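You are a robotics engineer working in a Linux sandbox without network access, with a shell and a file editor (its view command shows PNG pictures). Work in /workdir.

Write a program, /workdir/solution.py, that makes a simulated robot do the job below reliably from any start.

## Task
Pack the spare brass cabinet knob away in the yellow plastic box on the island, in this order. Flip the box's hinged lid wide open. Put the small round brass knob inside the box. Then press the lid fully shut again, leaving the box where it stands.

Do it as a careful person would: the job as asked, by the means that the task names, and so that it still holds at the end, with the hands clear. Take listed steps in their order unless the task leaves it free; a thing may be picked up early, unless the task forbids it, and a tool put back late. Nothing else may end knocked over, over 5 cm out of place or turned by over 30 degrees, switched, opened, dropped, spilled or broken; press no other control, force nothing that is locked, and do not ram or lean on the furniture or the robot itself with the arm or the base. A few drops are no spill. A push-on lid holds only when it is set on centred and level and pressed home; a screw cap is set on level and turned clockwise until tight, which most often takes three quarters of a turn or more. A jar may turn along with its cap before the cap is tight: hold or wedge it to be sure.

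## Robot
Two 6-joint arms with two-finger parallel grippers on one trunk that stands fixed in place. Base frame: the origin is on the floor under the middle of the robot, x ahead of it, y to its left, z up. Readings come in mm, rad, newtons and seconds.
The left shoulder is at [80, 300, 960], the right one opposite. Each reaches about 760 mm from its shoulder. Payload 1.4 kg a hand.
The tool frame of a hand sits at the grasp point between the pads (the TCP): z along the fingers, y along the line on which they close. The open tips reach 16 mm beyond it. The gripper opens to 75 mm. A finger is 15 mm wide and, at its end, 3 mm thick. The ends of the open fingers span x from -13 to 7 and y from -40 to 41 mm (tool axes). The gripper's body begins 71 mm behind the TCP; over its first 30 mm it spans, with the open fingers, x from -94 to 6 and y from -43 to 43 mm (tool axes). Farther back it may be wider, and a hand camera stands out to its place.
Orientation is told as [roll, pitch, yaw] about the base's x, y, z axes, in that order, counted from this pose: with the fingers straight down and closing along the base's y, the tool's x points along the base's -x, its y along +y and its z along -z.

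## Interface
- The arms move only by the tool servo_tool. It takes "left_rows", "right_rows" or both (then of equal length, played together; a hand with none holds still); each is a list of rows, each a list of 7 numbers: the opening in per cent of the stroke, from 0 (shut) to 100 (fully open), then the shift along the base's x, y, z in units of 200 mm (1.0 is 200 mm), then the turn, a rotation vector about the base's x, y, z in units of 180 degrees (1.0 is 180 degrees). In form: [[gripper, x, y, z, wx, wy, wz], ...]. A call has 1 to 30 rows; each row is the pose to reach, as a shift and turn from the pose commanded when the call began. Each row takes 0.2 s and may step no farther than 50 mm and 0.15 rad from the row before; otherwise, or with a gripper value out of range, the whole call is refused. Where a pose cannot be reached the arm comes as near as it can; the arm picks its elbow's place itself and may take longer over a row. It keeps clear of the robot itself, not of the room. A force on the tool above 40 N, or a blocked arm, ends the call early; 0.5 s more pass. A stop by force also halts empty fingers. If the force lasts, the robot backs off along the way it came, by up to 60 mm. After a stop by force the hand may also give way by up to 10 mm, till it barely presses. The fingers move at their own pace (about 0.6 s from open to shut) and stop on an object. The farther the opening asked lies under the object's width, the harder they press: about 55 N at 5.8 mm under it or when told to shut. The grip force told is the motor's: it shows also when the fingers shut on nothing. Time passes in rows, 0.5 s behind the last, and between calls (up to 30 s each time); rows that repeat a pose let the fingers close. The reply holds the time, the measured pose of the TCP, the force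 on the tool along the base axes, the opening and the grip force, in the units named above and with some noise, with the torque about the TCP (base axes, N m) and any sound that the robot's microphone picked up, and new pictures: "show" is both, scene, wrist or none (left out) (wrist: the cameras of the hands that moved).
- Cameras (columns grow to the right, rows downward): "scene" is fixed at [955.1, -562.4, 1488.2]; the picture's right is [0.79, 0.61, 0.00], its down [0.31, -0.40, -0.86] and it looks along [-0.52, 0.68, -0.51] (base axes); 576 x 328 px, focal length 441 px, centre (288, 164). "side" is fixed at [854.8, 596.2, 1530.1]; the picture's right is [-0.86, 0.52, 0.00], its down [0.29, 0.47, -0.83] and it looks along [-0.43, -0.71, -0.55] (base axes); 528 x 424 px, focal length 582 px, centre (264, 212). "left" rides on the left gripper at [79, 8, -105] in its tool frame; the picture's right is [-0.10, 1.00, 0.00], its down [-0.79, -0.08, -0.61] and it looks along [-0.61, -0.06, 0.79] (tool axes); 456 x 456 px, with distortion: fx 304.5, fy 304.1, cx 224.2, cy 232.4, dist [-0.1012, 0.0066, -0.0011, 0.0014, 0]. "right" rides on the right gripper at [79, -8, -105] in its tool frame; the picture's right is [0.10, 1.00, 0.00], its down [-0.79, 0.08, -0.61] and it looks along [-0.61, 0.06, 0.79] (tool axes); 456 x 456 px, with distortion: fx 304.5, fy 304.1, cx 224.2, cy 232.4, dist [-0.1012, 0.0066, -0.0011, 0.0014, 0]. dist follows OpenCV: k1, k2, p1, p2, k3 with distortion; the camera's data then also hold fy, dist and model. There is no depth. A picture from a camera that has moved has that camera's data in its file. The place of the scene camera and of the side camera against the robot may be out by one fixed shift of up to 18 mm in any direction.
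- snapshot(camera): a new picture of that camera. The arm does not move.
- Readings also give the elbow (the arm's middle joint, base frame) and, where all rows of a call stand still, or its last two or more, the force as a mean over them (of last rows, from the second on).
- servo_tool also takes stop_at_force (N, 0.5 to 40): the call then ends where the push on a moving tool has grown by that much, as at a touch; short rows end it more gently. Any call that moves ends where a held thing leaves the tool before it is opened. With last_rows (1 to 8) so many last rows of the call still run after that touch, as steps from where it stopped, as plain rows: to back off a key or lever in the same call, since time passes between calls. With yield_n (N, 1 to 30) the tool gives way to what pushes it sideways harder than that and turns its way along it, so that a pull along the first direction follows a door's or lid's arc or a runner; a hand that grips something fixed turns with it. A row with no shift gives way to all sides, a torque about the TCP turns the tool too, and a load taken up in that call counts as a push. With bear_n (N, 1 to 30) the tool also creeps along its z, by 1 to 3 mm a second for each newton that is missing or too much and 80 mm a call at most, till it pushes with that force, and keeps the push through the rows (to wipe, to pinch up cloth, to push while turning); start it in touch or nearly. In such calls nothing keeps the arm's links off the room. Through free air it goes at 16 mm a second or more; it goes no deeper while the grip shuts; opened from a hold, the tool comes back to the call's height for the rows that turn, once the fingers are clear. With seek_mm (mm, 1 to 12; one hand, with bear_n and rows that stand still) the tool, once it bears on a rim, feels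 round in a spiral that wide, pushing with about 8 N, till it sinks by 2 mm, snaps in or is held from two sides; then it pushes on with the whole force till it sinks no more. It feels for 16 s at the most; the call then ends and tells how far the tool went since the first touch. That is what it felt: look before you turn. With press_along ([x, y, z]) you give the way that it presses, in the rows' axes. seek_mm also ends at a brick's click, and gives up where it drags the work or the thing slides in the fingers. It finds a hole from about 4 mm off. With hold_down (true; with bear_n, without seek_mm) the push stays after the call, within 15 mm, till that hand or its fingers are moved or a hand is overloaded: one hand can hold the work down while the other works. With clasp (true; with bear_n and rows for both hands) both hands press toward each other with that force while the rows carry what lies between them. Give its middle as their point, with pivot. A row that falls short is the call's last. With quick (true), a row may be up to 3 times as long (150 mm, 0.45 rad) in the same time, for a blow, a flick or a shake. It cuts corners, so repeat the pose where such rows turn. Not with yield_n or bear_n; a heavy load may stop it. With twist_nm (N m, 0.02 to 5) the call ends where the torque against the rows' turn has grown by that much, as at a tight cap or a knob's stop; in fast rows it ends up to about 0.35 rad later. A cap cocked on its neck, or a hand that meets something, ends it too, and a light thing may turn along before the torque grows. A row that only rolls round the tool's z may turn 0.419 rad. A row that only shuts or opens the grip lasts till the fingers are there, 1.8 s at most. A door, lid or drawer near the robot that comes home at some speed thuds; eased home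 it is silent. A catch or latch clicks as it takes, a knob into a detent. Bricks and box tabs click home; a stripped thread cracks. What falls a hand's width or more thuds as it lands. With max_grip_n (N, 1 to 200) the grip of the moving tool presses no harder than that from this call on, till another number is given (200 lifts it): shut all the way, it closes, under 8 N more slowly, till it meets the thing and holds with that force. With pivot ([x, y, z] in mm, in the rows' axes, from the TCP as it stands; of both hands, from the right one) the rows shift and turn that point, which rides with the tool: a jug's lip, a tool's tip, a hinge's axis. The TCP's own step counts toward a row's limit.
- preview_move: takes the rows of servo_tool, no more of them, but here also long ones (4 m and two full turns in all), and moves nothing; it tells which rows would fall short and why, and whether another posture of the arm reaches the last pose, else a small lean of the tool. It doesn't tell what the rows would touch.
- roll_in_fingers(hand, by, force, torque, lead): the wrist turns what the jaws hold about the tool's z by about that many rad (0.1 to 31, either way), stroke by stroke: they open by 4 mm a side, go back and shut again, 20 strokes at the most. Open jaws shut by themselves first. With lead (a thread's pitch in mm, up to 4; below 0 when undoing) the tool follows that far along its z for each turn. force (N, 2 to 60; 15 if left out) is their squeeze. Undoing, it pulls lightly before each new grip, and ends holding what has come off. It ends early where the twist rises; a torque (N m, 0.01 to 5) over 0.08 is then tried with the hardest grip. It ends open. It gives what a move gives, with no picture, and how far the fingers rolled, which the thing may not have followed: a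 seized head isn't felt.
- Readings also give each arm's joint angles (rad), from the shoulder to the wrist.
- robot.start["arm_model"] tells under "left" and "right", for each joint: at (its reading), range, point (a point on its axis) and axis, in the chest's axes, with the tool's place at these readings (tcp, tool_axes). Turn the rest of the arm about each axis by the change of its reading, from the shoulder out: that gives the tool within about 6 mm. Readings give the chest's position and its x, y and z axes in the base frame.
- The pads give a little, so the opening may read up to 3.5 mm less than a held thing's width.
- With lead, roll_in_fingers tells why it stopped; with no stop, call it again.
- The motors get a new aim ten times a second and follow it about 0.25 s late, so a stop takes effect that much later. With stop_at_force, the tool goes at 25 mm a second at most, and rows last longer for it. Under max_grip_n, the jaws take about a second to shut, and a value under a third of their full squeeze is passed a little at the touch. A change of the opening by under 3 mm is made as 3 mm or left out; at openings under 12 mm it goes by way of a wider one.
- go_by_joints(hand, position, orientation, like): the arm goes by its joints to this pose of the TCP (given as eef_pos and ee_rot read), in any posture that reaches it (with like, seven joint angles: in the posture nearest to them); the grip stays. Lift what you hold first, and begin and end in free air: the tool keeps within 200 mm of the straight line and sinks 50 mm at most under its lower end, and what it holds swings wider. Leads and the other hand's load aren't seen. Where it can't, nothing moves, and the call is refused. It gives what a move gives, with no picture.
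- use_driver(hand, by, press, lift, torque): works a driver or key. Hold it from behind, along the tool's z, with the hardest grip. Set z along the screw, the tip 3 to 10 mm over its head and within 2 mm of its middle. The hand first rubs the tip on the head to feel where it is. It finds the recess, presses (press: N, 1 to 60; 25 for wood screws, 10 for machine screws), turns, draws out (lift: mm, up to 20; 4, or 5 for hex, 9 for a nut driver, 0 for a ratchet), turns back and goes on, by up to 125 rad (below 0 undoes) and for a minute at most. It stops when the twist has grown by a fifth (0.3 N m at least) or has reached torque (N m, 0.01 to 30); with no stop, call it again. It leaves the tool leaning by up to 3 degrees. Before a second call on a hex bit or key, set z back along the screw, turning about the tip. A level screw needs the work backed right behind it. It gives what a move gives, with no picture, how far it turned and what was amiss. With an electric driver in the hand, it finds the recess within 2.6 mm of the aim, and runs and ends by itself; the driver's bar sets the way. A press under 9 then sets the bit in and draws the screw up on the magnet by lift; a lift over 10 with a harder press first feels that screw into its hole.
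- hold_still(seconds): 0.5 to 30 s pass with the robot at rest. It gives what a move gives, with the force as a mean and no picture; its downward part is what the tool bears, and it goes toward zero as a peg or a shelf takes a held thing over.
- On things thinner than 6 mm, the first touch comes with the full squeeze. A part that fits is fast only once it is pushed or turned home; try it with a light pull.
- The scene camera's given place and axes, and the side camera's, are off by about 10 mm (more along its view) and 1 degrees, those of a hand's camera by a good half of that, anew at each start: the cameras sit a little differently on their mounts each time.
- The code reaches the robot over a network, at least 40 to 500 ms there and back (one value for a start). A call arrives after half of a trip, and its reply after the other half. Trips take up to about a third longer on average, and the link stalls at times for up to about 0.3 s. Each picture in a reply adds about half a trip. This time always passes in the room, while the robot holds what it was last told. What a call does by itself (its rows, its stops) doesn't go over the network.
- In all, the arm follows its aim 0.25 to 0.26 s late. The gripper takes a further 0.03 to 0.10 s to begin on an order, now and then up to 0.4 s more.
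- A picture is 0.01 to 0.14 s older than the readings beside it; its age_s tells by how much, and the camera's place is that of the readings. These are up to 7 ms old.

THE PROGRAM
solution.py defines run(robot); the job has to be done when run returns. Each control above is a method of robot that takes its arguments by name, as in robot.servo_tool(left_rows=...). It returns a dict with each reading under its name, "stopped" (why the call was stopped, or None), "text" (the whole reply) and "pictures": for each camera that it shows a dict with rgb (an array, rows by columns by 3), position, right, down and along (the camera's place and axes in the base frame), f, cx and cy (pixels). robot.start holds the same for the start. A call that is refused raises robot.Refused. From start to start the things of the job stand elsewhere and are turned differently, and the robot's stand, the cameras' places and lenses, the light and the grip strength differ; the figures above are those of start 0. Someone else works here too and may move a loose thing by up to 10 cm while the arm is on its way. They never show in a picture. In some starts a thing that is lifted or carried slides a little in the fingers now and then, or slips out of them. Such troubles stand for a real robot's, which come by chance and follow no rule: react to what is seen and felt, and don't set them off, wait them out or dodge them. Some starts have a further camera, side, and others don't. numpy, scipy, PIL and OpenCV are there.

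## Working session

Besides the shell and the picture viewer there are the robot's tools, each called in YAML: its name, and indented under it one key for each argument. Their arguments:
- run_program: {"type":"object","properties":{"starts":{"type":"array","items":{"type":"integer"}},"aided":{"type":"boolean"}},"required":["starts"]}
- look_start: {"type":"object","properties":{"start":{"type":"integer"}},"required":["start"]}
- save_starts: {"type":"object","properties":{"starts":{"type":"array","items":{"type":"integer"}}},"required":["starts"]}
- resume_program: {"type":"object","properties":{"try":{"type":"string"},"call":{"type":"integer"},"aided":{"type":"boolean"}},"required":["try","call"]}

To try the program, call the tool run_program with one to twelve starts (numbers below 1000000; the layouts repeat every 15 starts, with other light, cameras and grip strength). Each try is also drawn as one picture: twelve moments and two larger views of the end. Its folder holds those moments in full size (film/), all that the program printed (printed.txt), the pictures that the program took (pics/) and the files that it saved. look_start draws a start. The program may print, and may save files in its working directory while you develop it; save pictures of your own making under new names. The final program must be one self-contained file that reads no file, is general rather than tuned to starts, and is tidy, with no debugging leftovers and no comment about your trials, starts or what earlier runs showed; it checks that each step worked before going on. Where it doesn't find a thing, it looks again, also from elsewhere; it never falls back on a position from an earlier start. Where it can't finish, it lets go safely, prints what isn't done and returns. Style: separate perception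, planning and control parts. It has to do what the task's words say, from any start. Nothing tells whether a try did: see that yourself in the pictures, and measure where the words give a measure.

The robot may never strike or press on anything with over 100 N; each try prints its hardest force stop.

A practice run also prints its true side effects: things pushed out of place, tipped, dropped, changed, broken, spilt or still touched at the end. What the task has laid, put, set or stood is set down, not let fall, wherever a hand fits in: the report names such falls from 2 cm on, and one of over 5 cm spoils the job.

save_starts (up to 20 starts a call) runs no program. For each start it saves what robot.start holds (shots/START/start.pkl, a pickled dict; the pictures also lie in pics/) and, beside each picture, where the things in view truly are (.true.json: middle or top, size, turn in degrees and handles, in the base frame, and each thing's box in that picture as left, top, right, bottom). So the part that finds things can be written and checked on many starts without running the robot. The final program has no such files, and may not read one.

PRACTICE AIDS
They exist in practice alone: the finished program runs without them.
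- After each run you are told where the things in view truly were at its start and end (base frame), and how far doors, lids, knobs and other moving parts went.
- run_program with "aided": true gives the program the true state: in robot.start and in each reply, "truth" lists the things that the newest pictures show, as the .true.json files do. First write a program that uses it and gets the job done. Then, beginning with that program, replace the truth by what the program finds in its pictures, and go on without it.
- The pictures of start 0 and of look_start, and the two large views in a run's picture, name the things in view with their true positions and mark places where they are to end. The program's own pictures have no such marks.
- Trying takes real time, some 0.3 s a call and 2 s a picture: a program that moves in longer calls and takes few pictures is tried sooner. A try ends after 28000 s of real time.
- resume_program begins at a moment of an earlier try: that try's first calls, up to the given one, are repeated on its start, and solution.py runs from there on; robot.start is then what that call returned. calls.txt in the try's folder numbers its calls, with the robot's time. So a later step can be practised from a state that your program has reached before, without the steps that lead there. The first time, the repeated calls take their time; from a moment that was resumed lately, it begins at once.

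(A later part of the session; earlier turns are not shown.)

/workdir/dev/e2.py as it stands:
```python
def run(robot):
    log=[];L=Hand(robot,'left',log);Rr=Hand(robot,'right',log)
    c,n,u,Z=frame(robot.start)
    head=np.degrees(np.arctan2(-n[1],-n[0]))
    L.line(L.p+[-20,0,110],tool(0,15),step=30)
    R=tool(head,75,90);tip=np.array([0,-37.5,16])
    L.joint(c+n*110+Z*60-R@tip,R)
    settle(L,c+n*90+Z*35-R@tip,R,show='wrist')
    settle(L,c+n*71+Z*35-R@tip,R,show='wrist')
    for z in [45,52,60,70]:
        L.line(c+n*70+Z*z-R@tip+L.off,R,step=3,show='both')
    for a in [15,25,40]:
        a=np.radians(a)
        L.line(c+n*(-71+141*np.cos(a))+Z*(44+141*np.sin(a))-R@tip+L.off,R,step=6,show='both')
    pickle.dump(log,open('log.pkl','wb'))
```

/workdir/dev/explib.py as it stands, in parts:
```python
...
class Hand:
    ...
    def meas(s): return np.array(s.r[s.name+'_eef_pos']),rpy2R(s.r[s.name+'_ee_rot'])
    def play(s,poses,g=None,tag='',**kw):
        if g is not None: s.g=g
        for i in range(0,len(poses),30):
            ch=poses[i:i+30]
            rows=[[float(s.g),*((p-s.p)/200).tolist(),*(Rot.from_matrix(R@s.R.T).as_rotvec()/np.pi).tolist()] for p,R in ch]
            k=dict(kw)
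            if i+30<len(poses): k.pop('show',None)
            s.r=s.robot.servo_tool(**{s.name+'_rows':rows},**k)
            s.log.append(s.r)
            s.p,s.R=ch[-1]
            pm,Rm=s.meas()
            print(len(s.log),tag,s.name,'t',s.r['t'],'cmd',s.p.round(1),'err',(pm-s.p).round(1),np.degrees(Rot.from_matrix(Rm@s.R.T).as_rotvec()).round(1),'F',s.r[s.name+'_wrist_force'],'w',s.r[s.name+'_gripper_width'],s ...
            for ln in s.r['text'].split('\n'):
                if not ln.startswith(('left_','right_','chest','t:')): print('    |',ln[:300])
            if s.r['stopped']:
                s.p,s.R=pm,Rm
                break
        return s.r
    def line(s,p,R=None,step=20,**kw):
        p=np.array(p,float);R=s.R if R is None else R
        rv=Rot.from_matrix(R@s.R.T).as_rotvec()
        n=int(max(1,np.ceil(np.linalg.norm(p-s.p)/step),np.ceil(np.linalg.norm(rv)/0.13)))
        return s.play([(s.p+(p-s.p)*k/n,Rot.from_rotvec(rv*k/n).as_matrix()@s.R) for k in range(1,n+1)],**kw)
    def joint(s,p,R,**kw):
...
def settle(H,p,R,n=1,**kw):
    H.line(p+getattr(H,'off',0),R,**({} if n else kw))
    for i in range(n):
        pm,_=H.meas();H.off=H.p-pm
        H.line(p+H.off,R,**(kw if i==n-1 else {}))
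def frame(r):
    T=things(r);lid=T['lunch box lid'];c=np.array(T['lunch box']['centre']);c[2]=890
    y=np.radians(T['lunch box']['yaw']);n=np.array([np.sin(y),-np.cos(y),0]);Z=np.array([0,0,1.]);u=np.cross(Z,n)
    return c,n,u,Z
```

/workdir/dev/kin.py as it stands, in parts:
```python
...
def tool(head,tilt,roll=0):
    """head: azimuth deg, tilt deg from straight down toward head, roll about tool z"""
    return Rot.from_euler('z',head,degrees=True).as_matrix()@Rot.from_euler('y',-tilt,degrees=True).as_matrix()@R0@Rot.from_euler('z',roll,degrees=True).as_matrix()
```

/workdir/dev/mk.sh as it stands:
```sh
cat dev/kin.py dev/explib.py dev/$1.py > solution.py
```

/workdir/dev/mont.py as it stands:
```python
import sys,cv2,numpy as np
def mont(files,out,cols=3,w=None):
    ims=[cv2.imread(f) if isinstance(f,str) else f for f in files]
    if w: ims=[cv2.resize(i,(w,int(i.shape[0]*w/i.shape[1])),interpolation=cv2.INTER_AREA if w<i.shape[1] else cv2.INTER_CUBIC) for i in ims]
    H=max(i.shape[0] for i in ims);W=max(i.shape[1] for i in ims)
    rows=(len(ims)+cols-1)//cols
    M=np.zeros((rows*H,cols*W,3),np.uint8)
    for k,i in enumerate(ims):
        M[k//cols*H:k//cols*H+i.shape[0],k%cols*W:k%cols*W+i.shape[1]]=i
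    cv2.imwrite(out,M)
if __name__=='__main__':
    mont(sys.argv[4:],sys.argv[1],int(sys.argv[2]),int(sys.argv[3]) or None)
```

View /workdir/dev/m.png

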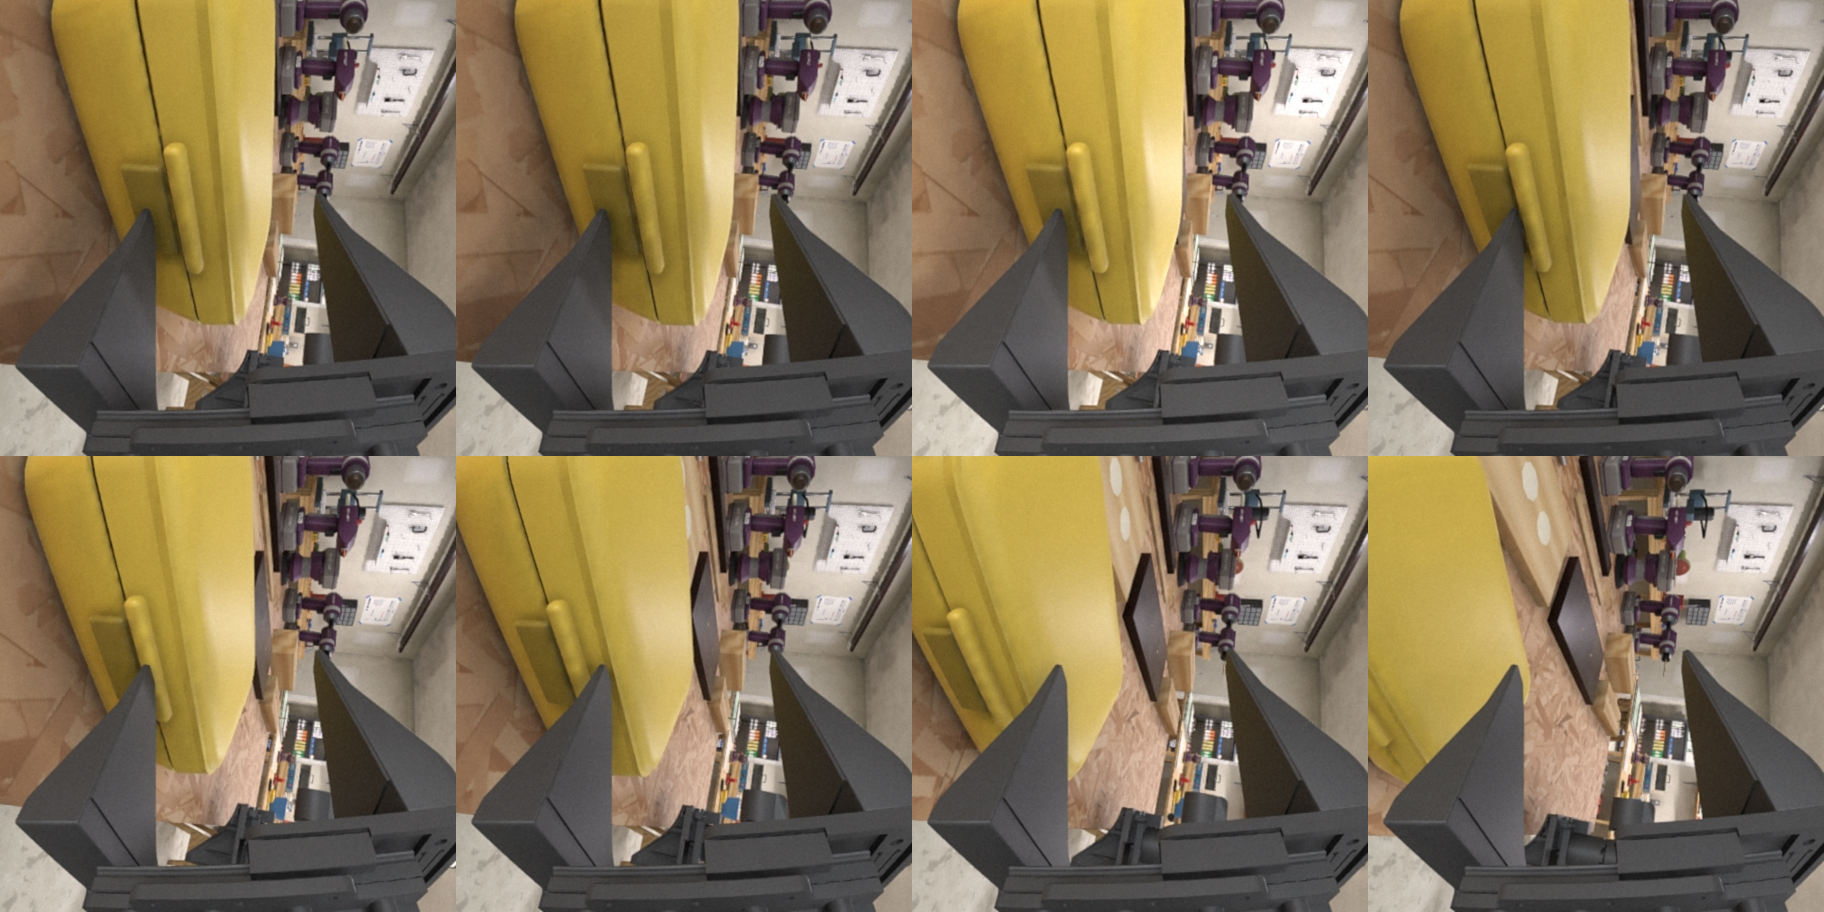

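```bash
cd /workdir; sed -i 's/n\*71+/n*66+/; s/n\*70+/n*65+/; s/141\*/136*/g; s/\[45,52,60,70\]/[52,58,64,72]/' dev/e2.py; sed -i "s/'chest','t:'/'chest','t:','left joints','right joints'/" dev/explib.py; sh dev/mk.sh e2
```

```text
(no output)
```

run_program:
  starts: [13]
  aided: true

```text
start 13: the program ran to its end; ended at 20 s after 13 calls; force stops 0; side effects: none; picture: runs/005_start13/film.png
truly, at the start (base frame, mm): lunch box lid middle [589.0, 83.0, 957.0], turned to -0.0 degrees (shut 0.0, open 105.0); brass cabinet knob middle [652.0, -89.0, 903.0], turned -84.0 degrees; lunch box middle [591.0, 82.0, 911.0], turned -117.0 degrees; shelf edge with loose banding middle [810.0, 350.0, 899.0], turned 90.0 degrees; undrilled drawer front middle [840.0, -320.0, 899.0], turned 88.0 degrees
truly, at the end (base frame, mm): lunch box lid middle [601.0, 76.0, 957.0], turned to -0.0 degrees (shut 0.0, open 105.0); brass cabinet knob middle [652.0, -89.0, 903.0], turned -84.0 degrees; lunch box middle [604.0, 75.0, 912.0], turned -117.0 degrees; patched filler panel middle [840.0, 30.0, 899.0], turned 92.0 degrees; shelf edge with loose banding middle [810.0, 350.0, 899.0], turned 90.0 degrees; undrilled drawer front middle [840.0, -320.0, 899.0], turned 88.0 degrees
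truly, parts that move: lunch box lid turns from 0 (shut) to 105 (open) degrees: -0 at the start, -0 to -0 on the way, -0 at the end
1  left t 1.4 cmd [377.2 299.3 995.4] err [ 2.3 -0.5 -4.8] [ 0.1  0.7 -0. ] F [3.7, -1.0, 1.3] w 75.1 None  box [591.0, 82.0, 911.0] -117.0 tilt 0 lid -0.0
2  left t 5.6 cmd [487.9 134.5 990.4] err [ 0.6  0.1 -1.1] [0.  0.6 0.4] F [6.8, -3.9, -2.0] w 75.1 None  box [591.0, 82.0, 911.0] -117.0 tilt 0 lid -0.0
3  left t 6.6 cmd [505.7 125.5 965.4] err [-2.2  1.8 -1.8] [0.  0.6 0.3] F [-3.7, -0.3, 2.8] w 75.1 None  box [591.0, 82.0, 911.0] -117.0 tilt 0 lid -0.0
4  left t 7.4 cmd [507.9 123.6 967.1] err [-0.4  1.2  0.2] [-0.1 -0.1  0.3] F [-2.9, 1.7, 0.6] w 75.1 None  box [591.0, 82.0, 911.0] -117.0 tilt 0 lid -0.0
5  left t 8.5 cmd [529.3 112.7 967.1] err [-0.7  2.2  3.3] [-0.4 -0.5  0.3] F [-7.0, 2.7, 1.3] w 75.1 None  box [592.0, 82.0, 912.0] -117.0 tilt 0 lid -0.0
6  left t 9.4 cmd [527.7 112.4 962.1] err [0.3 0.6 4.6] [-0.2 -0.2  0.1] F [-0.8, 1.0, 3.1] w 75.1 None  box [592.0, 82.0, 912.0] -117.0 tilt 0 lid -0.0
7  left t 11.3 cmd [528.6 112.  979.1] err [-0.2  1.  -6.6] [0.1 0.5 0.1] F [0.2, 1.0, -2.7] w 75.1 None  box [592.0, 82.0, 912.0] -117.0 tilt 0 lid -0.0
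8  left t 12.4 cmd [528.6 112.  985.1] err [-0.6  0.8 -8. ] [0.2 0.7 0.1] F [0.6, -0.5, -3.1] w 75.1 None  box [592.0, 82.0, 912.0] -117.0 tilt 0 lid -0.0
9  left t 13.6 cmd [528.6 112.  991.1] err [ -1.4   1.4 -12.6] [0.6 1.4 0.1] F [0.9, -0.2, -3.3] w 75.1 None  box [592.0, 82.0, 912.0] -117.0 tilt 0 lid 0.0
10  left t 15.0 cmd [528.6 112.  999.1] err [ -2.6   1.9 -19.5] [1.1 2.5 0.1] F [0.0, 1.7, -5.8] w 75.1 None  box [592.0, 82.0, 912.0] -117.0 tilt 0 lid 0.0
11  left t 16.2 cmd [ 532.7  109.9 1006.3] err [ -3.1   2.1 -20.8] [1.2 2.7 0.1] F [2.1, -0.2, -5.4] w 75.1 None  box [594.0, 80.0, 914.0] -117.0 tilt 2 lid 0.0
12  left t 17.7 cmd [ 540.   106.2 1028.6] err [ 0.7  0.2 -8. ] [0.2 0.6 0.1] F [-0.9, 1.3, -3.0] w 75.1 None  box [604.0, 75.0, 912.0] -117.0 tilt 0 lid -0.0
13  left t 19.7 cmd [ 557.    97.5 1058.5] err [ 0.1  1.3 -0.3] [-0.3 -0.3  0.2] F [-1.8, 1.8, -1.7] w 75.1 None  box [604.0, 75.0, 912.0] -117.0 tilt 0 lid -0.0
```

```bash
cd /workdir; python3 dev/mont.py dev/m.png 4 0 $(ls runs/005_start13/pics/0*left.png | tail -n +3)
```

```text
(no output)
```

View /workdir/dev/m.png

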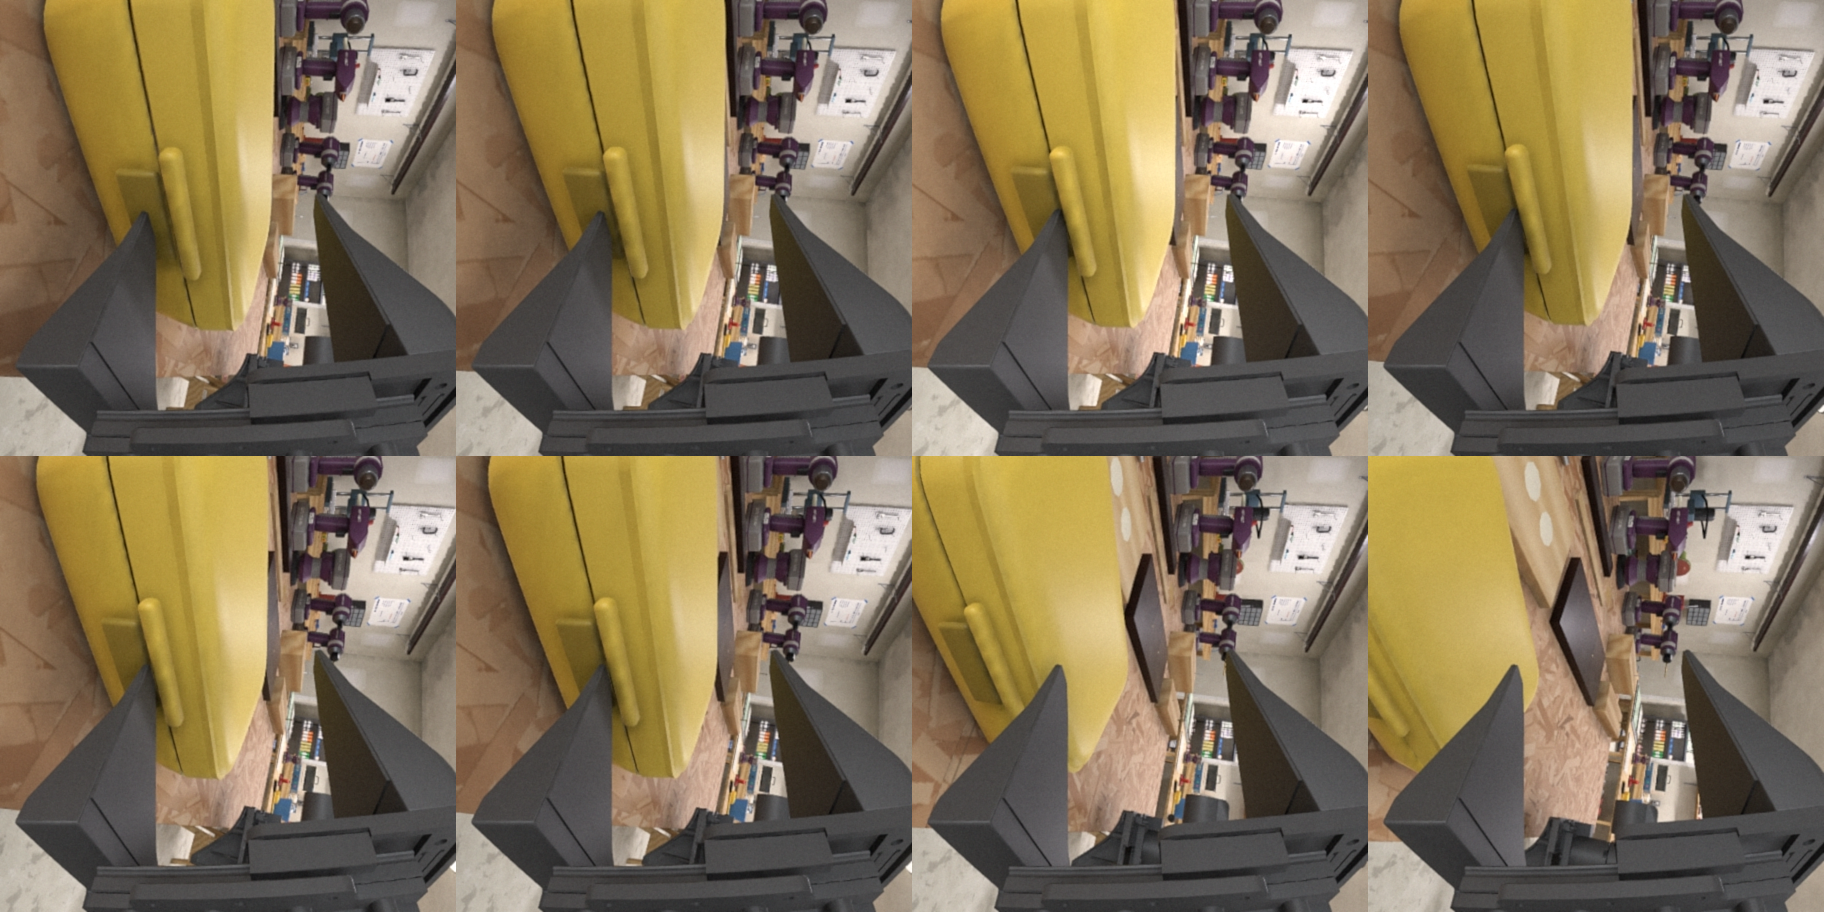

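```bash
cd /workdir; cat > dev/z.py <<'E'
import cv2,sys
sys.path.insert(0,'dev')
from mont import mont
x0,y0,x1,y1,k,cols=map(int,sys.argv[1:7])
mont([cv2.resize(cv2.imread(f)[y0:y1,x0:x1],None,fx=k,fy=k,interpolation=cv2.INTER_CUBIC) for f in sys.argv[7:]],'dev/m.png',cols)
E
python3 dev/z.py 110 140 210 280 5 3 runs/004_start13/pics/006_left.png runs/005_start13/pics/0{06,07,08,09,11}_left.png
```

```text
[ WARN:0@0.007] global loadsave.cpp:275 findDecoder imread_('runs/004_start13/pics/006_left.png'): can't open/read file: check file path/integrity
Traceback (most recent call last):
  File "/workdir/dev/z.py", line 5, in <module>
    mont([cv2.resize(cv2.imread(f)[y0:y1,x0:x1],None,fx=k,fy=k,interpolation=cv2.INTER_CUBIC) for f in sys.argv[7:]],'dev/m.png',cols)
                     ~~~~~~~~~~~~~^^^^^^^^^^^^^
TypeError: 'NoneType' object is not subscriptable
```

View /workdir/dev/m.png

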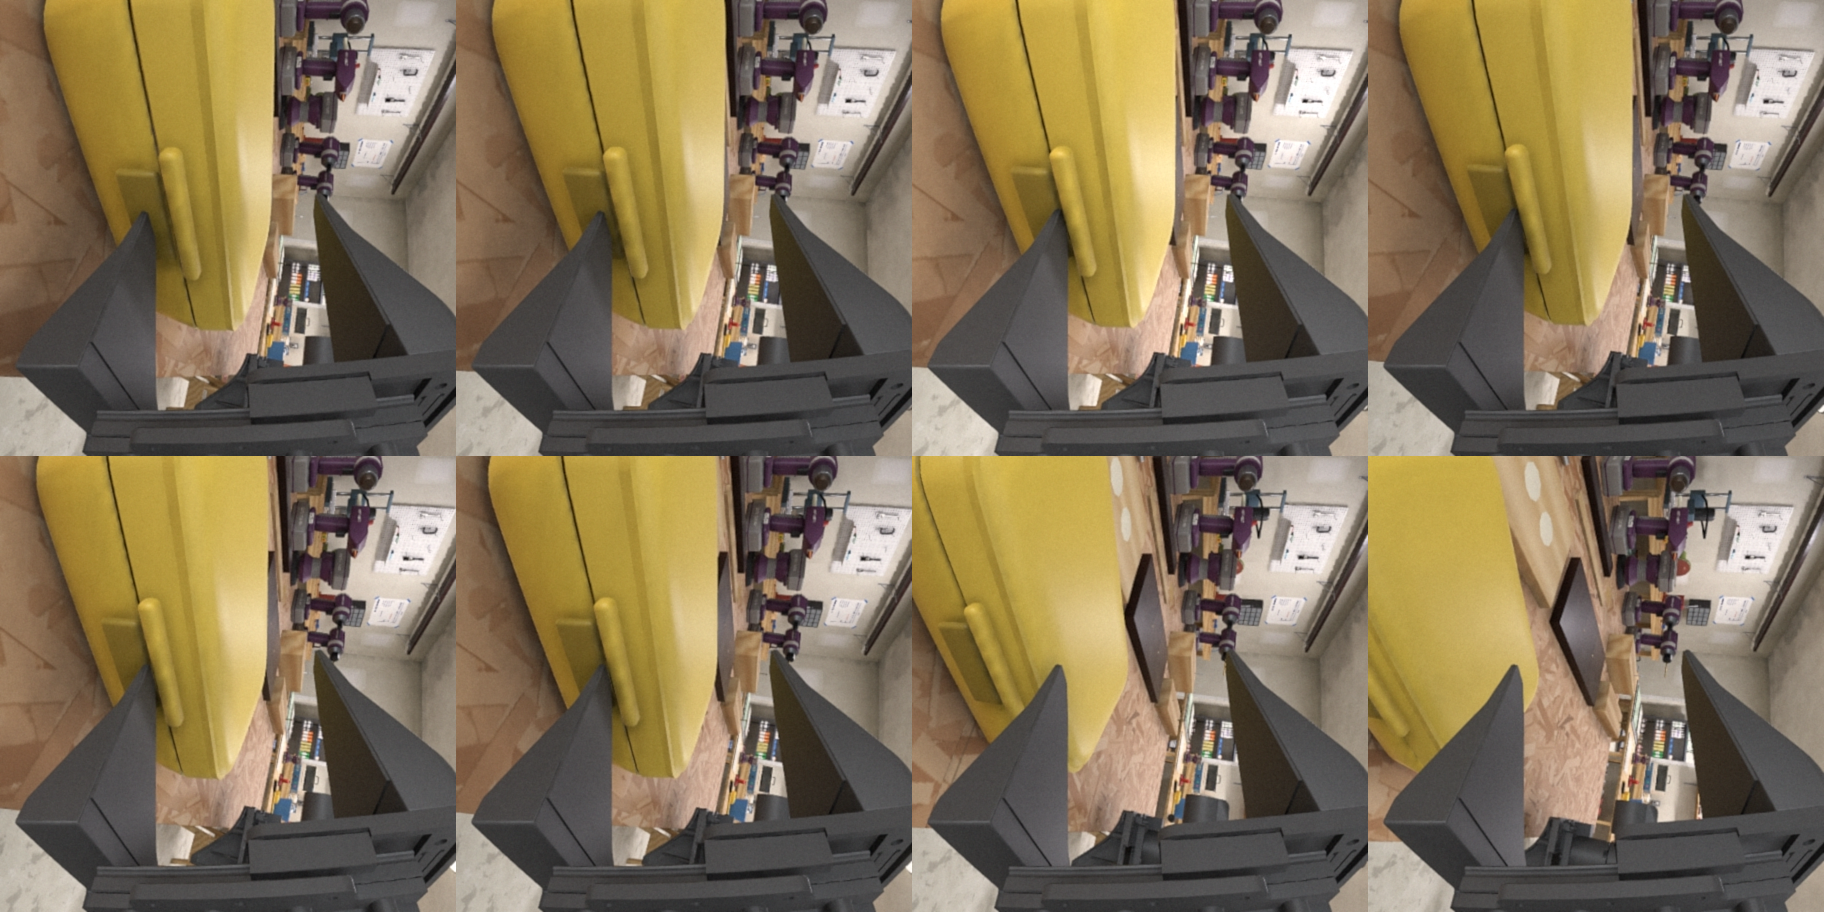

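```bash
cd /workdir; ls runs/005_start13/pics/*left.png;  python3 dev/z.py 110 140 210 280 4 4 $(ls runs/005_start13/pics/0*left.png | tail -n +2 | head -8)
```

```text
runs/005_start13/pics/000_left.png
runs/005_start13/pics/005_left.png
runs/005_start13/pics/007_left.png
runs/005_start13/pics/008_left.png
runs/005_start13/pics/009_left.png
runs/005_start13/pics/010_left.png
runs/005_start13/pics/011_left.png
runs/005_start13/pics/012_left.png
runs/005_start13/pics/013_left.png
runs/005_start13/pics/014_left.png
```

View /workdir/dev/m.png

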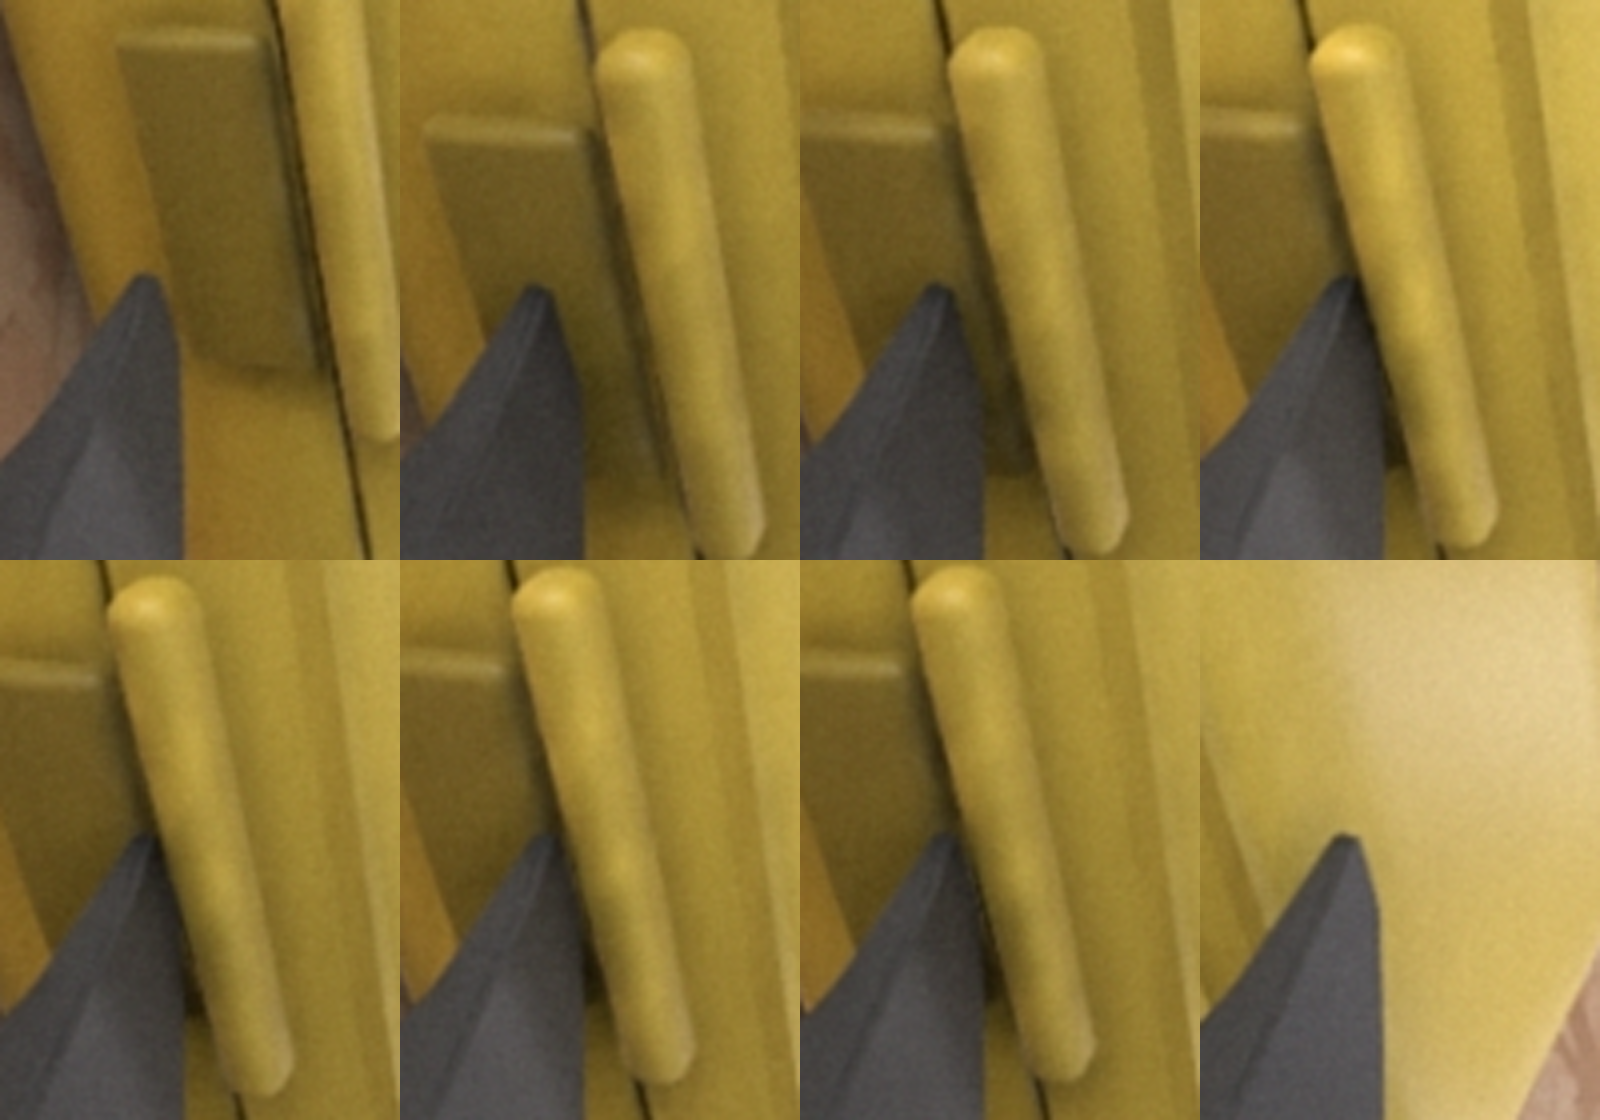

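```bash
cd /workdir; cat > dev/e3.py <<'E'
def run(robot):
    log=[];L=Hand(robot,'left',log);Rr=Hand(robot,'right',log)
    c,n,u,Z=frame(robot.start)
    head=np.degrees(np.arctan2(-n[1],-n[0]))
    L.line(L.p+[-20,0,110],tool(0,15),step=30)
    R=tool(head,88,90);tip=np.array([0,-37.5,16])
    L.joint(c+n*110+Z*60-R@tip,R)
    settle(L,c+n*90+Z*35-R@tip,R)
    settle(L,c+n*66.5+Z*35-R@tip,R,show='wrist')
    for z in range(50,110,4):
        p=c+n*(66.5-max(0,z-60)*0.1)+Z*z-R@tip+L.off
        L.play([((L.p+p)/2,R),(p,R),(p,R),(p,R)],show='wrist' if z%8==2 else 'none')
        pm,Rm=L.meas();t=pm+Rm@tip-c;print('     tip',round(t@n,1),round(t[2],1),L.r['left_wrist_torque'])
    pickle.dump(log,open('log.pkl','wb'))
E
sh dev/mk.sh e3
```

```text
(no output)
```

run_program:
  starts: [13]
  aided: true

```text
start 13: the program ran to its end; ended at 32 s after 21 calls; force stops 0; side effects: lunch box was pushed out of place; lunch box lid is still touched; picture: runs/006_start13/film.png
truly, at the start (base frame, mm): lunch box lid middle [589.0, 83.0, 957.0], turned to -0.0 degrees (shut 0.0, open 105.0); brass cabinet knob middle [652.0, -89.0, 903.0], turned -84.0 degrees; lunch box middle [591.0, 82.0, 911.0], turned -117.0 degrees; shelf edge with loose banding middle [810.0, 350.0, 899.0], turned 90.0 degrees; undrilled drawer front middle [840.0, -320.0, 899.0], turned 88.0 degrees
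truly, at the end (base frame, mm): lunch box lid middle [593.0, 80.0, 970.0], turned to 0.0 degrees (shut 0.0, open 105.0); brass cabinet knob middle [652.0, -89.0, 903.0], turned -84.0 degrees; lunch box middle [586.0, 84.0, 925.0], turned -118.0 degrees; patched filler panel middle [840.0, 30.0, 899.0], turned 92.0 degrees; shelf edge with loose banding middle [810.0, 350.0, 899.0], turned 90.0 degrees; undrilled drawer front middle [840.0, -320.0, 899.0], turned 88.0 degrees
truly, parts that move: lunch box lid turns from 0 (shut) to 105 (open) degrees: -0 at the start, -0 to -0 on the way, 0 at the end
2.0] -117.0 tilt 0 lid -0.0
     tip 66.3 46.4 [-0.02, -0.09, 0.01]
10  left t 15.4 cmd [520.1 118.3 984.8] err [-1.2  0.5 -8.1] [ 0.2  0.9 -0.1] F [0.2, 0.8, -3.9] w 75.1 None  box [591.0, 82.0, 912.0] -117.0 tilt 0 lid 0.0
     tip 66.9 48.4 [-0.05, -0.09, 0.02]
11  left t 16.9 cmd [520.5 118.2 988.8] err [ -1.4   0.1 -11.8] [ 0.6  1.5 -0.1] F [0.1, 0.1, -2.6] w 75.1 None  box [591.0, 82.0, 912.0] -117.0 tilt 0 lid 0.0
     tip 66.9 48.6 [-0.04, -0.05, -0.01]
12  left t 18.4 cmd [520.9 118.  992.8] err [ -2.6   0.4 -15.3] [ 0.9  2.1 -0.2] F [-0.1, -0.3, -3.7] w 75.1 None  box [591.0, 82.0, 912.0] -117.0 tilt 0 lid 0.0
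     tip 68.1 48.9 [0.0, -0.09, -0.06]
13  left t 19.8 cmd [521.2 117.8 996.8] err [ -2.4   1.3 -18. ] [ 1.1  2.8 -0.1] F [0.0, -0.6, -4.6] w 75.1 None  box [590.0, 82.0, 912.0] -117.0 tilt 0 lid 0.0
     tip 68.5 50.1 [-0.01, -0.09, -0.01]
14  left t 21.3 cmd [ 521.6  117.6 1000.8] err [ -2.3  -0.1 -17.7] [ 1.1  2.7 -0.2] F [-0.1, 0.4, -3.9] w 75.1 None  box [591.0, 82.0, 914.0] -117.0 tilt 2 lid 0.0
     tip 67.3 54.4 [0.01, -0.08, -0.06]
15  left t 22.8 cmd [ 521.9  117.4 1004.8] err [ -1.6   0.5 -19.6] [ 1.3  2.8 -0.1] F [0.0, 0.7, -4.1] w 75.1 None  box [591.0, 82.0, 915.0] -117.0 tilt 3 lid 0.0
     tip 66.7 56.4 [0.04, -0.03, -0.01]
16  left t 24.3 cmd [ 522.3  117.3 1008.8] err [ -1.9   0.8 -18.9] [ 1.3  2.8 -0.1] F [0.5, -0.6, -4.8] w 75.1 None  box [589.0, 83.0, 917.0] -117.0 tilt 5 lid 0.0
     tip 66.7 61.1 [-0.02, -0.07, 0.01]
17  left t 25.7 cmd [ 522.6  117.1 1012.8] err [ -1.8   0.4 -19.9] [ 1.3  2.8 -0.1] F [-0.4, 0.3, -3.0] w 75.1 None  box [588.0, 83.0, 918.0] -117.0 tilt 6 lid 0.0
     tip 66.1 64.1 [-0.03, -0.03, 0.0]
18  left t 27.2 cmd [ 523.   116.9 1016.8] err [ -1.6   0.7 -20.1] [ 1.3  2.9 -0.1] F [-0.7, 0.1, -4.4] w 75.1 None  box [587.0, 83.0, 920.0] -117.0 tilt 8 lid 0.0
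     tip 65.6 67.9 [-0.02, -0.04, -0.02]
19  left t 28.6 cmd [ 523.3  116.7 1020.8] err [ -1.2   0.7 -21. ] [ 1.3  2.9 -0.1] F [0.1, -0.5, -3.5] w 75.1 None  box [587.0, 83.0, 922.0] -118.0 tilt 10 lid 0.0
     tip 64.9 71.0 [-0.02, -0.03, 0.02]
20  left t 30.2 cmd [ 523.7  116.5 1024.8] err [ -0.3   0.2 -20.8] [ 1.3  2.9 -0.1] F [0.5, 0.3, -4.5] w 75.1 None  box [588.0, 83.0, 924.0] -118.0 tilt 12 lid 0.0
     tip 63.5 75.2 [0.01, -0.1, 0.02]
21  left t 31.6 cmd [ 524.1  116.3 1028.8] err [ -1.4   0.5 -21. ] [ 1.3  3.  -0.1] F [0.8, -0.5, -5.5] w 75.1 None  box [586.0, 84.0, 925.0] -118.0 tilt 13 lid 0.0
     tip 64.2 79.0 [-0.04, -0.06, 0.02]
```

```bash
cd /workdir; cut -c1-220 runs/006_start13/printed.txt | head -16;  python3 dev/z.py 40 100 300 340 1 5 $(ls runs/006_start13/pics/0*left.png | tail -n +2 | head -10)
```

```text
1  left t 1.4 cmd [377.2 299.3 995.4] err [ 2.8 -0.9 -5.8] [ 0.1  0.8 -0.3] F [-2.4, -0.4, -3.1] w 75.1 None  box [591.0, 82.0, 911.0] -117.0 tilt 0 lid -0.0
2  left t 5.8 cmd [479.9 138.6 988. ] err [ 0.5 -0.5  4.3] [-0.1  0.   0.3] F [2.2, -0.9, 0.3] w 75.1 None  box [591.0, 82.0, 911.0] -117.0 tilt 0 lid -0.0
3  left t 6.8 cmd [497.7 129.5 963. ] err [-1.2  0.9 -0. ] [-0.   0.5  0. ] F [-5.2, 0.4, 4.7] w 75.1 None  box [591.0, 82.0, 911.0] -117.0 tilt 0 lid -0.0
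4  left t 7.6 cmd [499.  128.6 963.1] err [-0.3  0.3  0.8] [-0.1  0.2  0. ] F [-2.6, 1.6, 2.3] w 75.1 None  box [591.0, 82.0, 911.0] -117.0 tilt 0 lid -0.0
5  left t 8.7 cmd [519.9 118.  963.1] err [-1.3  0.4  5.2] [-0.5 -0.4 -0.1] F [-3.1, 1.3, 1.4] w 75.1 None  box [591.0, 82.0, 912.0] -117.0 tilt 0 lid -0.0
6  left t 9.5 cmd [520.  118.4 957.8] err [-0.8  0.2  1.8] [-0.   0.3 -0.1] F [-2.0, 0.7, 2.1] w 75.1 None  box [591.0, 82.0, 912.0] -117.0 tilt 0 lid -0.0
7  left t 11.0 cmd [520.  118.4 972.8] err [-1.6  0.4 -5.8] [ 0.1  0.7 -0.1] F [-0.1, 0.5, -2.5] w 75.1 None  box [591.0, 82.0, 912.0] -117.0 tilt 0 lid -0.0
     tip 67.1 38.8 [-0.04, -0.02, 0.0]
8  left t 12.5 cmd [520.  118.4 976.8] err [-1.3 -0.  -5.8] [ 0.   0.6 -0.1] F [0.9, 0.4, -2.9] w 75.1 None  box [591.0, 82.0, 912.0] -117.0 tilt 0 lid -0.0
     tip 66.6 42.8 [-0.07, -0.06, -0.01]
9  left t 13.9 cmd [520.  118.4 980.8] err [-0.8  0.2 -6.2] [ 0.1  0.7 -0.1] F [-0.2, -0.2, -2.6] w 75.1 None  box [591.0, 82.0, 912.0] -117.0 tilt 0 lid -0.0
     tip 66.3 46.4 [-0.02, -0.09, 0.01]
10  left t 15.4 cmd [520.1 118.3 984.8] err [-1.2  0.5 -8.1] [ 0.2  0.9 -0.1] F [0.2, 0.8, -3.9] w 75.1 None  box [591.0, 82.0, 912.0] -117.0 tilt 0 lid 0.0
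     tip 66.9 48.4 [-0.05, -0.09, 0.02]
11  left t 16.9 cmd [520.5 118.2 988.8] err [ -1.4   0.1 -11.8] [ 0.6  1.5 -0.1] F [0.1, 0.1, -2.6] w 75.1 None  box [591.0, 82.0, 912.0] -117.0 tilt 0 lid 0.0
     tip 66.9 48.6 [-0.04, -0.05, -0.01]
```

View /workdir/dev/m.png

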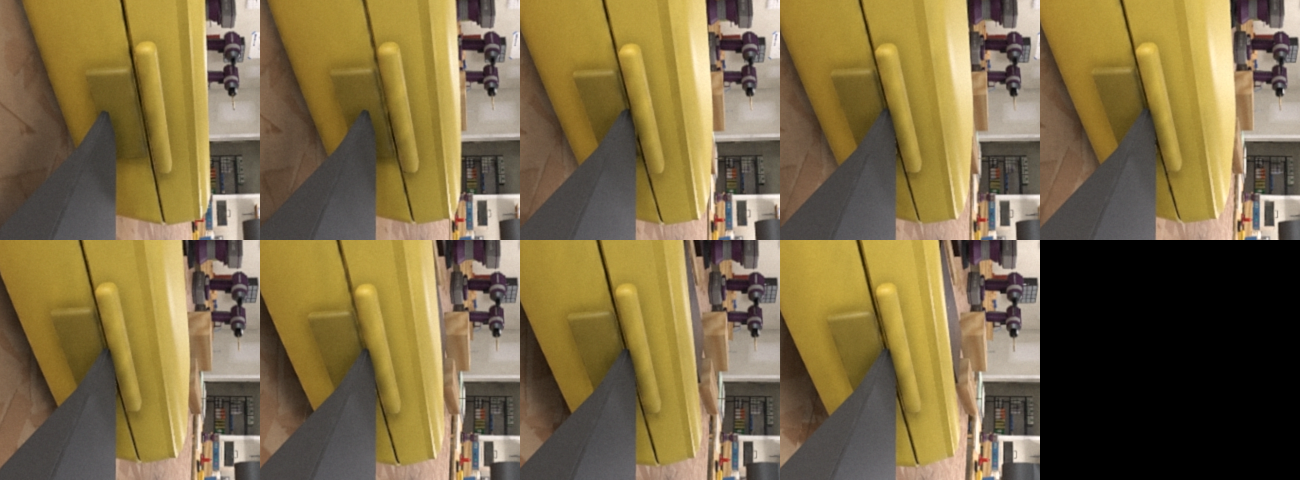

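```bash
cd /workdir; python3 - <<'E'
s=open('dev/explib.py').read()
s=s.replace("s.log.append(s.r)\n","s.r['cmd']=(s.name,)+tuple(ch[-1]);s.log.append(s.r)\n")
s+='''
def still(H,p,R,n=3,step=10,**kw):
    m=int(max(1,np.ceil(np.linalg.norm(p-H.p)/step),np.ceil(Rot.from_matrix(R@H.R.T).magnitude()/0.05)));rv=Rot.from_matrix(R@H.R.T).as_rotvec()
    return H.play([(H.p+(p-H.p)*k/m,Rot.from_rotvec(rv*k/m).as_matrix()@H.R) for k in range(1,m+1)]+[(p,R)]*n,**kw)
'''
open('dev/explib.py','w').write(s)
E
cat > dev/e4.py <<'E'
def run(robot):
    log=[];L=Hand(robot,'left',log);Rr=Hand(robot,'right',log)
    c,n,u,Z=frame(robot.start)
    Rr.line(Rr.p+[-20,0,110],tool(0,15),step=30,g=0)
    R=tool(0,20);p0=np.array([560,-300,905.])
    Rr.joint(p0+Z*30,R)
    for d in [[0,0,0],[0,0,-15],[0,0,-30],[0,0,-45],[0,0,-60],[0,15,-60],[0,30,-60],[0,45,-60],[0,60,-60],[0,80,-60],[0,100,-60],[0,120,-60],[0,140,-60],[0,100,-60],[0,60,-60],[0,60,-30],[0,60,30]]:
        still(Rr,p0+d,R)
    Rr.joint(np.array([400,-300,1000.]),tool(0,15))
    # push the box at its left end with the side of the finger
    head=np.degrees(np.arctan2(-n[1],-n[0]))
    L.line(L.p+[-20,0,110],tool(0,15),step=30,g=0)
    R=tool(head-25,45);tip=np.array([0,0,16.])
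    L.joint(c-u*160+Z*100-R@tip,R)
    for d in range(160,60,-6):
        still(L,c-u*d+Z*30-R@tip,R,step=6)
    pickle.dump(log,open('log.pkl','wb'))
E
sh dev/mk.sh e4
```

```text
(no output)
```

run_program:
  starts: [13]
  aided: true

```text
start 13: the program ran to its end; ended at 67 s after 39 calls; force stops 0; side effects: lunch box lid is still touched; picture: runs/007_start13/film.png
truly, at the start (base frame, mm): lunch box lid middle [589.0, 83.0, 957.0], turned to -0.0 degrees (shut 0.0, open 105.0); brass cabinet knob middle [652.0, -89.0, 903.0], turned -84.0 degrees; lunch box middle [591.0, 82.0, 911.0], turned -117.0 degrees; shelf edge with loose banding middle [810.0, 350.0, 899.0], turned 90.0 degrees; undrilled drawer front middle [840.0, -320.0, 899.0], turned 88.0 degrees
truly, at the end (base frame, mm): lunch box lid middle [574.0, 52.0, 957.0], turned to -0.0 degrees (shut 0.0, open 105.0); brass cabinet knob middle [652.0, -89.0, 903.0], turned -84.0 degrees; lunch box middle [576.0, 51.0, 912.0], turned -117.0 degrees; patched filler panel middle [840.0, 30.0, 899.0], turned 92.0 degrees; shelf edge with loose banding middle [810.0, 350.0, 899.0], turned 90.0 degrees; cabinet bar pull middle [980.0, 50.0, 896.0], turned 90.0 degrees; cabinet bar pull middle [1025.0, 50.0, 896.0], turned 93.0 degrees; drawer bottom on its frame middle [1000.0, 370.0, 901.0], turned 90.0 degrees
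truly, parts that move: lunch box lid turns from 0 (shut) to 105 (open) degrees: -0 at the start, -0 to -0 on the way, -0 at the end
0 lid -0.0
24  left t 44.0 cmd [653.9 228.1 931.3] err [ -2.9   2.  -14.3] [0.2 1.4 0.1] F [3.3, 0.9, -0.4] w 0.0 None  box [591.0, 82.0, 911.0] -117.0 tilt 0 lid -0.0
25  left t 45.5 cmd [651.2 222.8 931.3] err [-1.3  3.  -8.6] [-0.   0.5  0. ] F [7.7, 0.6, 0.8] w 0.0 None  box [591.0, 82.0, 911.0] -117.0 tilt 0 lid -0.0
26  left t 47.1 cmd [648.5 217.4 931.3] err [ -2.6   2.2 -10.3] [-0.1  0.8 -0. ] F [9.0, -0.3, 1.8] w 0.0 None  box [591.0, 82.0, 911.0] -117.0 tilt 0 lid -0.0
27  left t 48.5 cmd [645.8 212.1 931.3] err [-2.2  2.9 -9.6] [-0.1  0.8  0.1] F [7.4, 0.6, 0.3] w 0.0 None  box [591.0, 82.0, 911.0] -117.0 tilt 0 lid -0.0
28  left t 50.2 cmd [643.1 206.7 931.3] err [-1.7  3.5 -9.4] [-0.1  0.7  0.1] F [7.7, 0.8, 2.1] w 0.0 None  box [591.0, 82.0, 911.0] -117.0 tilt 0 lid -0.0
29  left t 51.6 cmd [640.3 201.4 931.3] err [-1.5  1.5 -9.4] [-0.1  0.7 -0. ] F [9.0, -0.2, 1.4] w 0.0 None  box [591.0, 82.0, 911.0] -117.0 tilt 0 lid -0.0
30  left t 53.2 cmd [637.6 196.1 931.3] err [-1.7  2.7 -9.5] [-0.1  0.8  0.1] F [8.7, 0.6, 1.1] w 0.0 None  box [591.0, 82.0, 911.0] -117.0 tilt 0 lid -0.0
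31  left t 54.7 cmd [634.9 190.7 931.3] err [-1.6  2.6 -9. ] [-0.1  0.7 -0. ] F [8.3, 1.1, 0.8] w 0.0 None  box [591.0, 82.0, 911.0] -117.0 tilt 0 lid -0.0
32  left t 56.3 cmd [632.2 185.4 931.3] err [-2.   3.1 -9.4] [-0.1  0.7 -0. ] F [7.5, 0.1, 0.7] w 0.0 None  box [591.0, 82.0, 911.0] -117.0 tilt 0 lid -0.0
33  left t 57.8 cmd [629.4 180.  931.3] err [ 0.3  6.9 -8.9] [0.3 0.6 0.5] F [8.0, 0.7, 0.2] w 0.0 None  box [591.0, 81.0, 912.0] -117.0 tilt 0 lid -0.0
34  left t 59.4 cmd [626.7 174.7 931.3] err [ 1.   7.5 -7.6] [0.5 0.2 0.6] F [7.5, 1.1, 0.3] w 0.0 None  box [589.0, 77.0, 912.0] -117.0 tilt 0 lid -0.0
35  left t 60.8 cmd [624.  169.3 931.3] err [ 1.5  6.7 -6.9] [0.5 0.1 0.5] F [8.6, 1.2, 0.7] w 0.0 None  box [586.0, 71.0, 912.0] -117.0 tilt 0 lid -0.0
36  left t 62.5 cmd [621.3 164.  931.3] err [ 1.7  6.3 -6.7] [0.4 0.  0.5] F [8.1, 0.6, 1.6] w 0.0 None  box [583.0, 65.0, 912.0] -117.0 tilt 0 lid -0.0
37  left t 63.9 cmd [618.5 158.6 931.3] err [ 1.9  6.9 -6.3] [0.4 0.  0.5] F [8.4, -0.1, 0.8] w 0.0 None  box [581.0, 61.0, 912.0] -117.0 tilt 0 lid -0.0
38  left t 65.5 cmd [615.8 153.3 931.3] err [ 2.8  7.1 -6.1] [ 0.4 -0.2  0.6] F [7.4, 0.1, 1.0] w 0.0 None  box [579.0, 56.0, 912.0] -117.0 tilt 0 lid -0.0
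39  left t 67.0 cmd [613.1 147.9 931.3] err [ 2.9  7.9 -6. ] [ 0.4 -0.2  0.6] F [5.4, -0.3, 0.7] w 0.0 None  box [576.0, 51.0, 912.0] -117.0 tilt 0 lid -0.0
```

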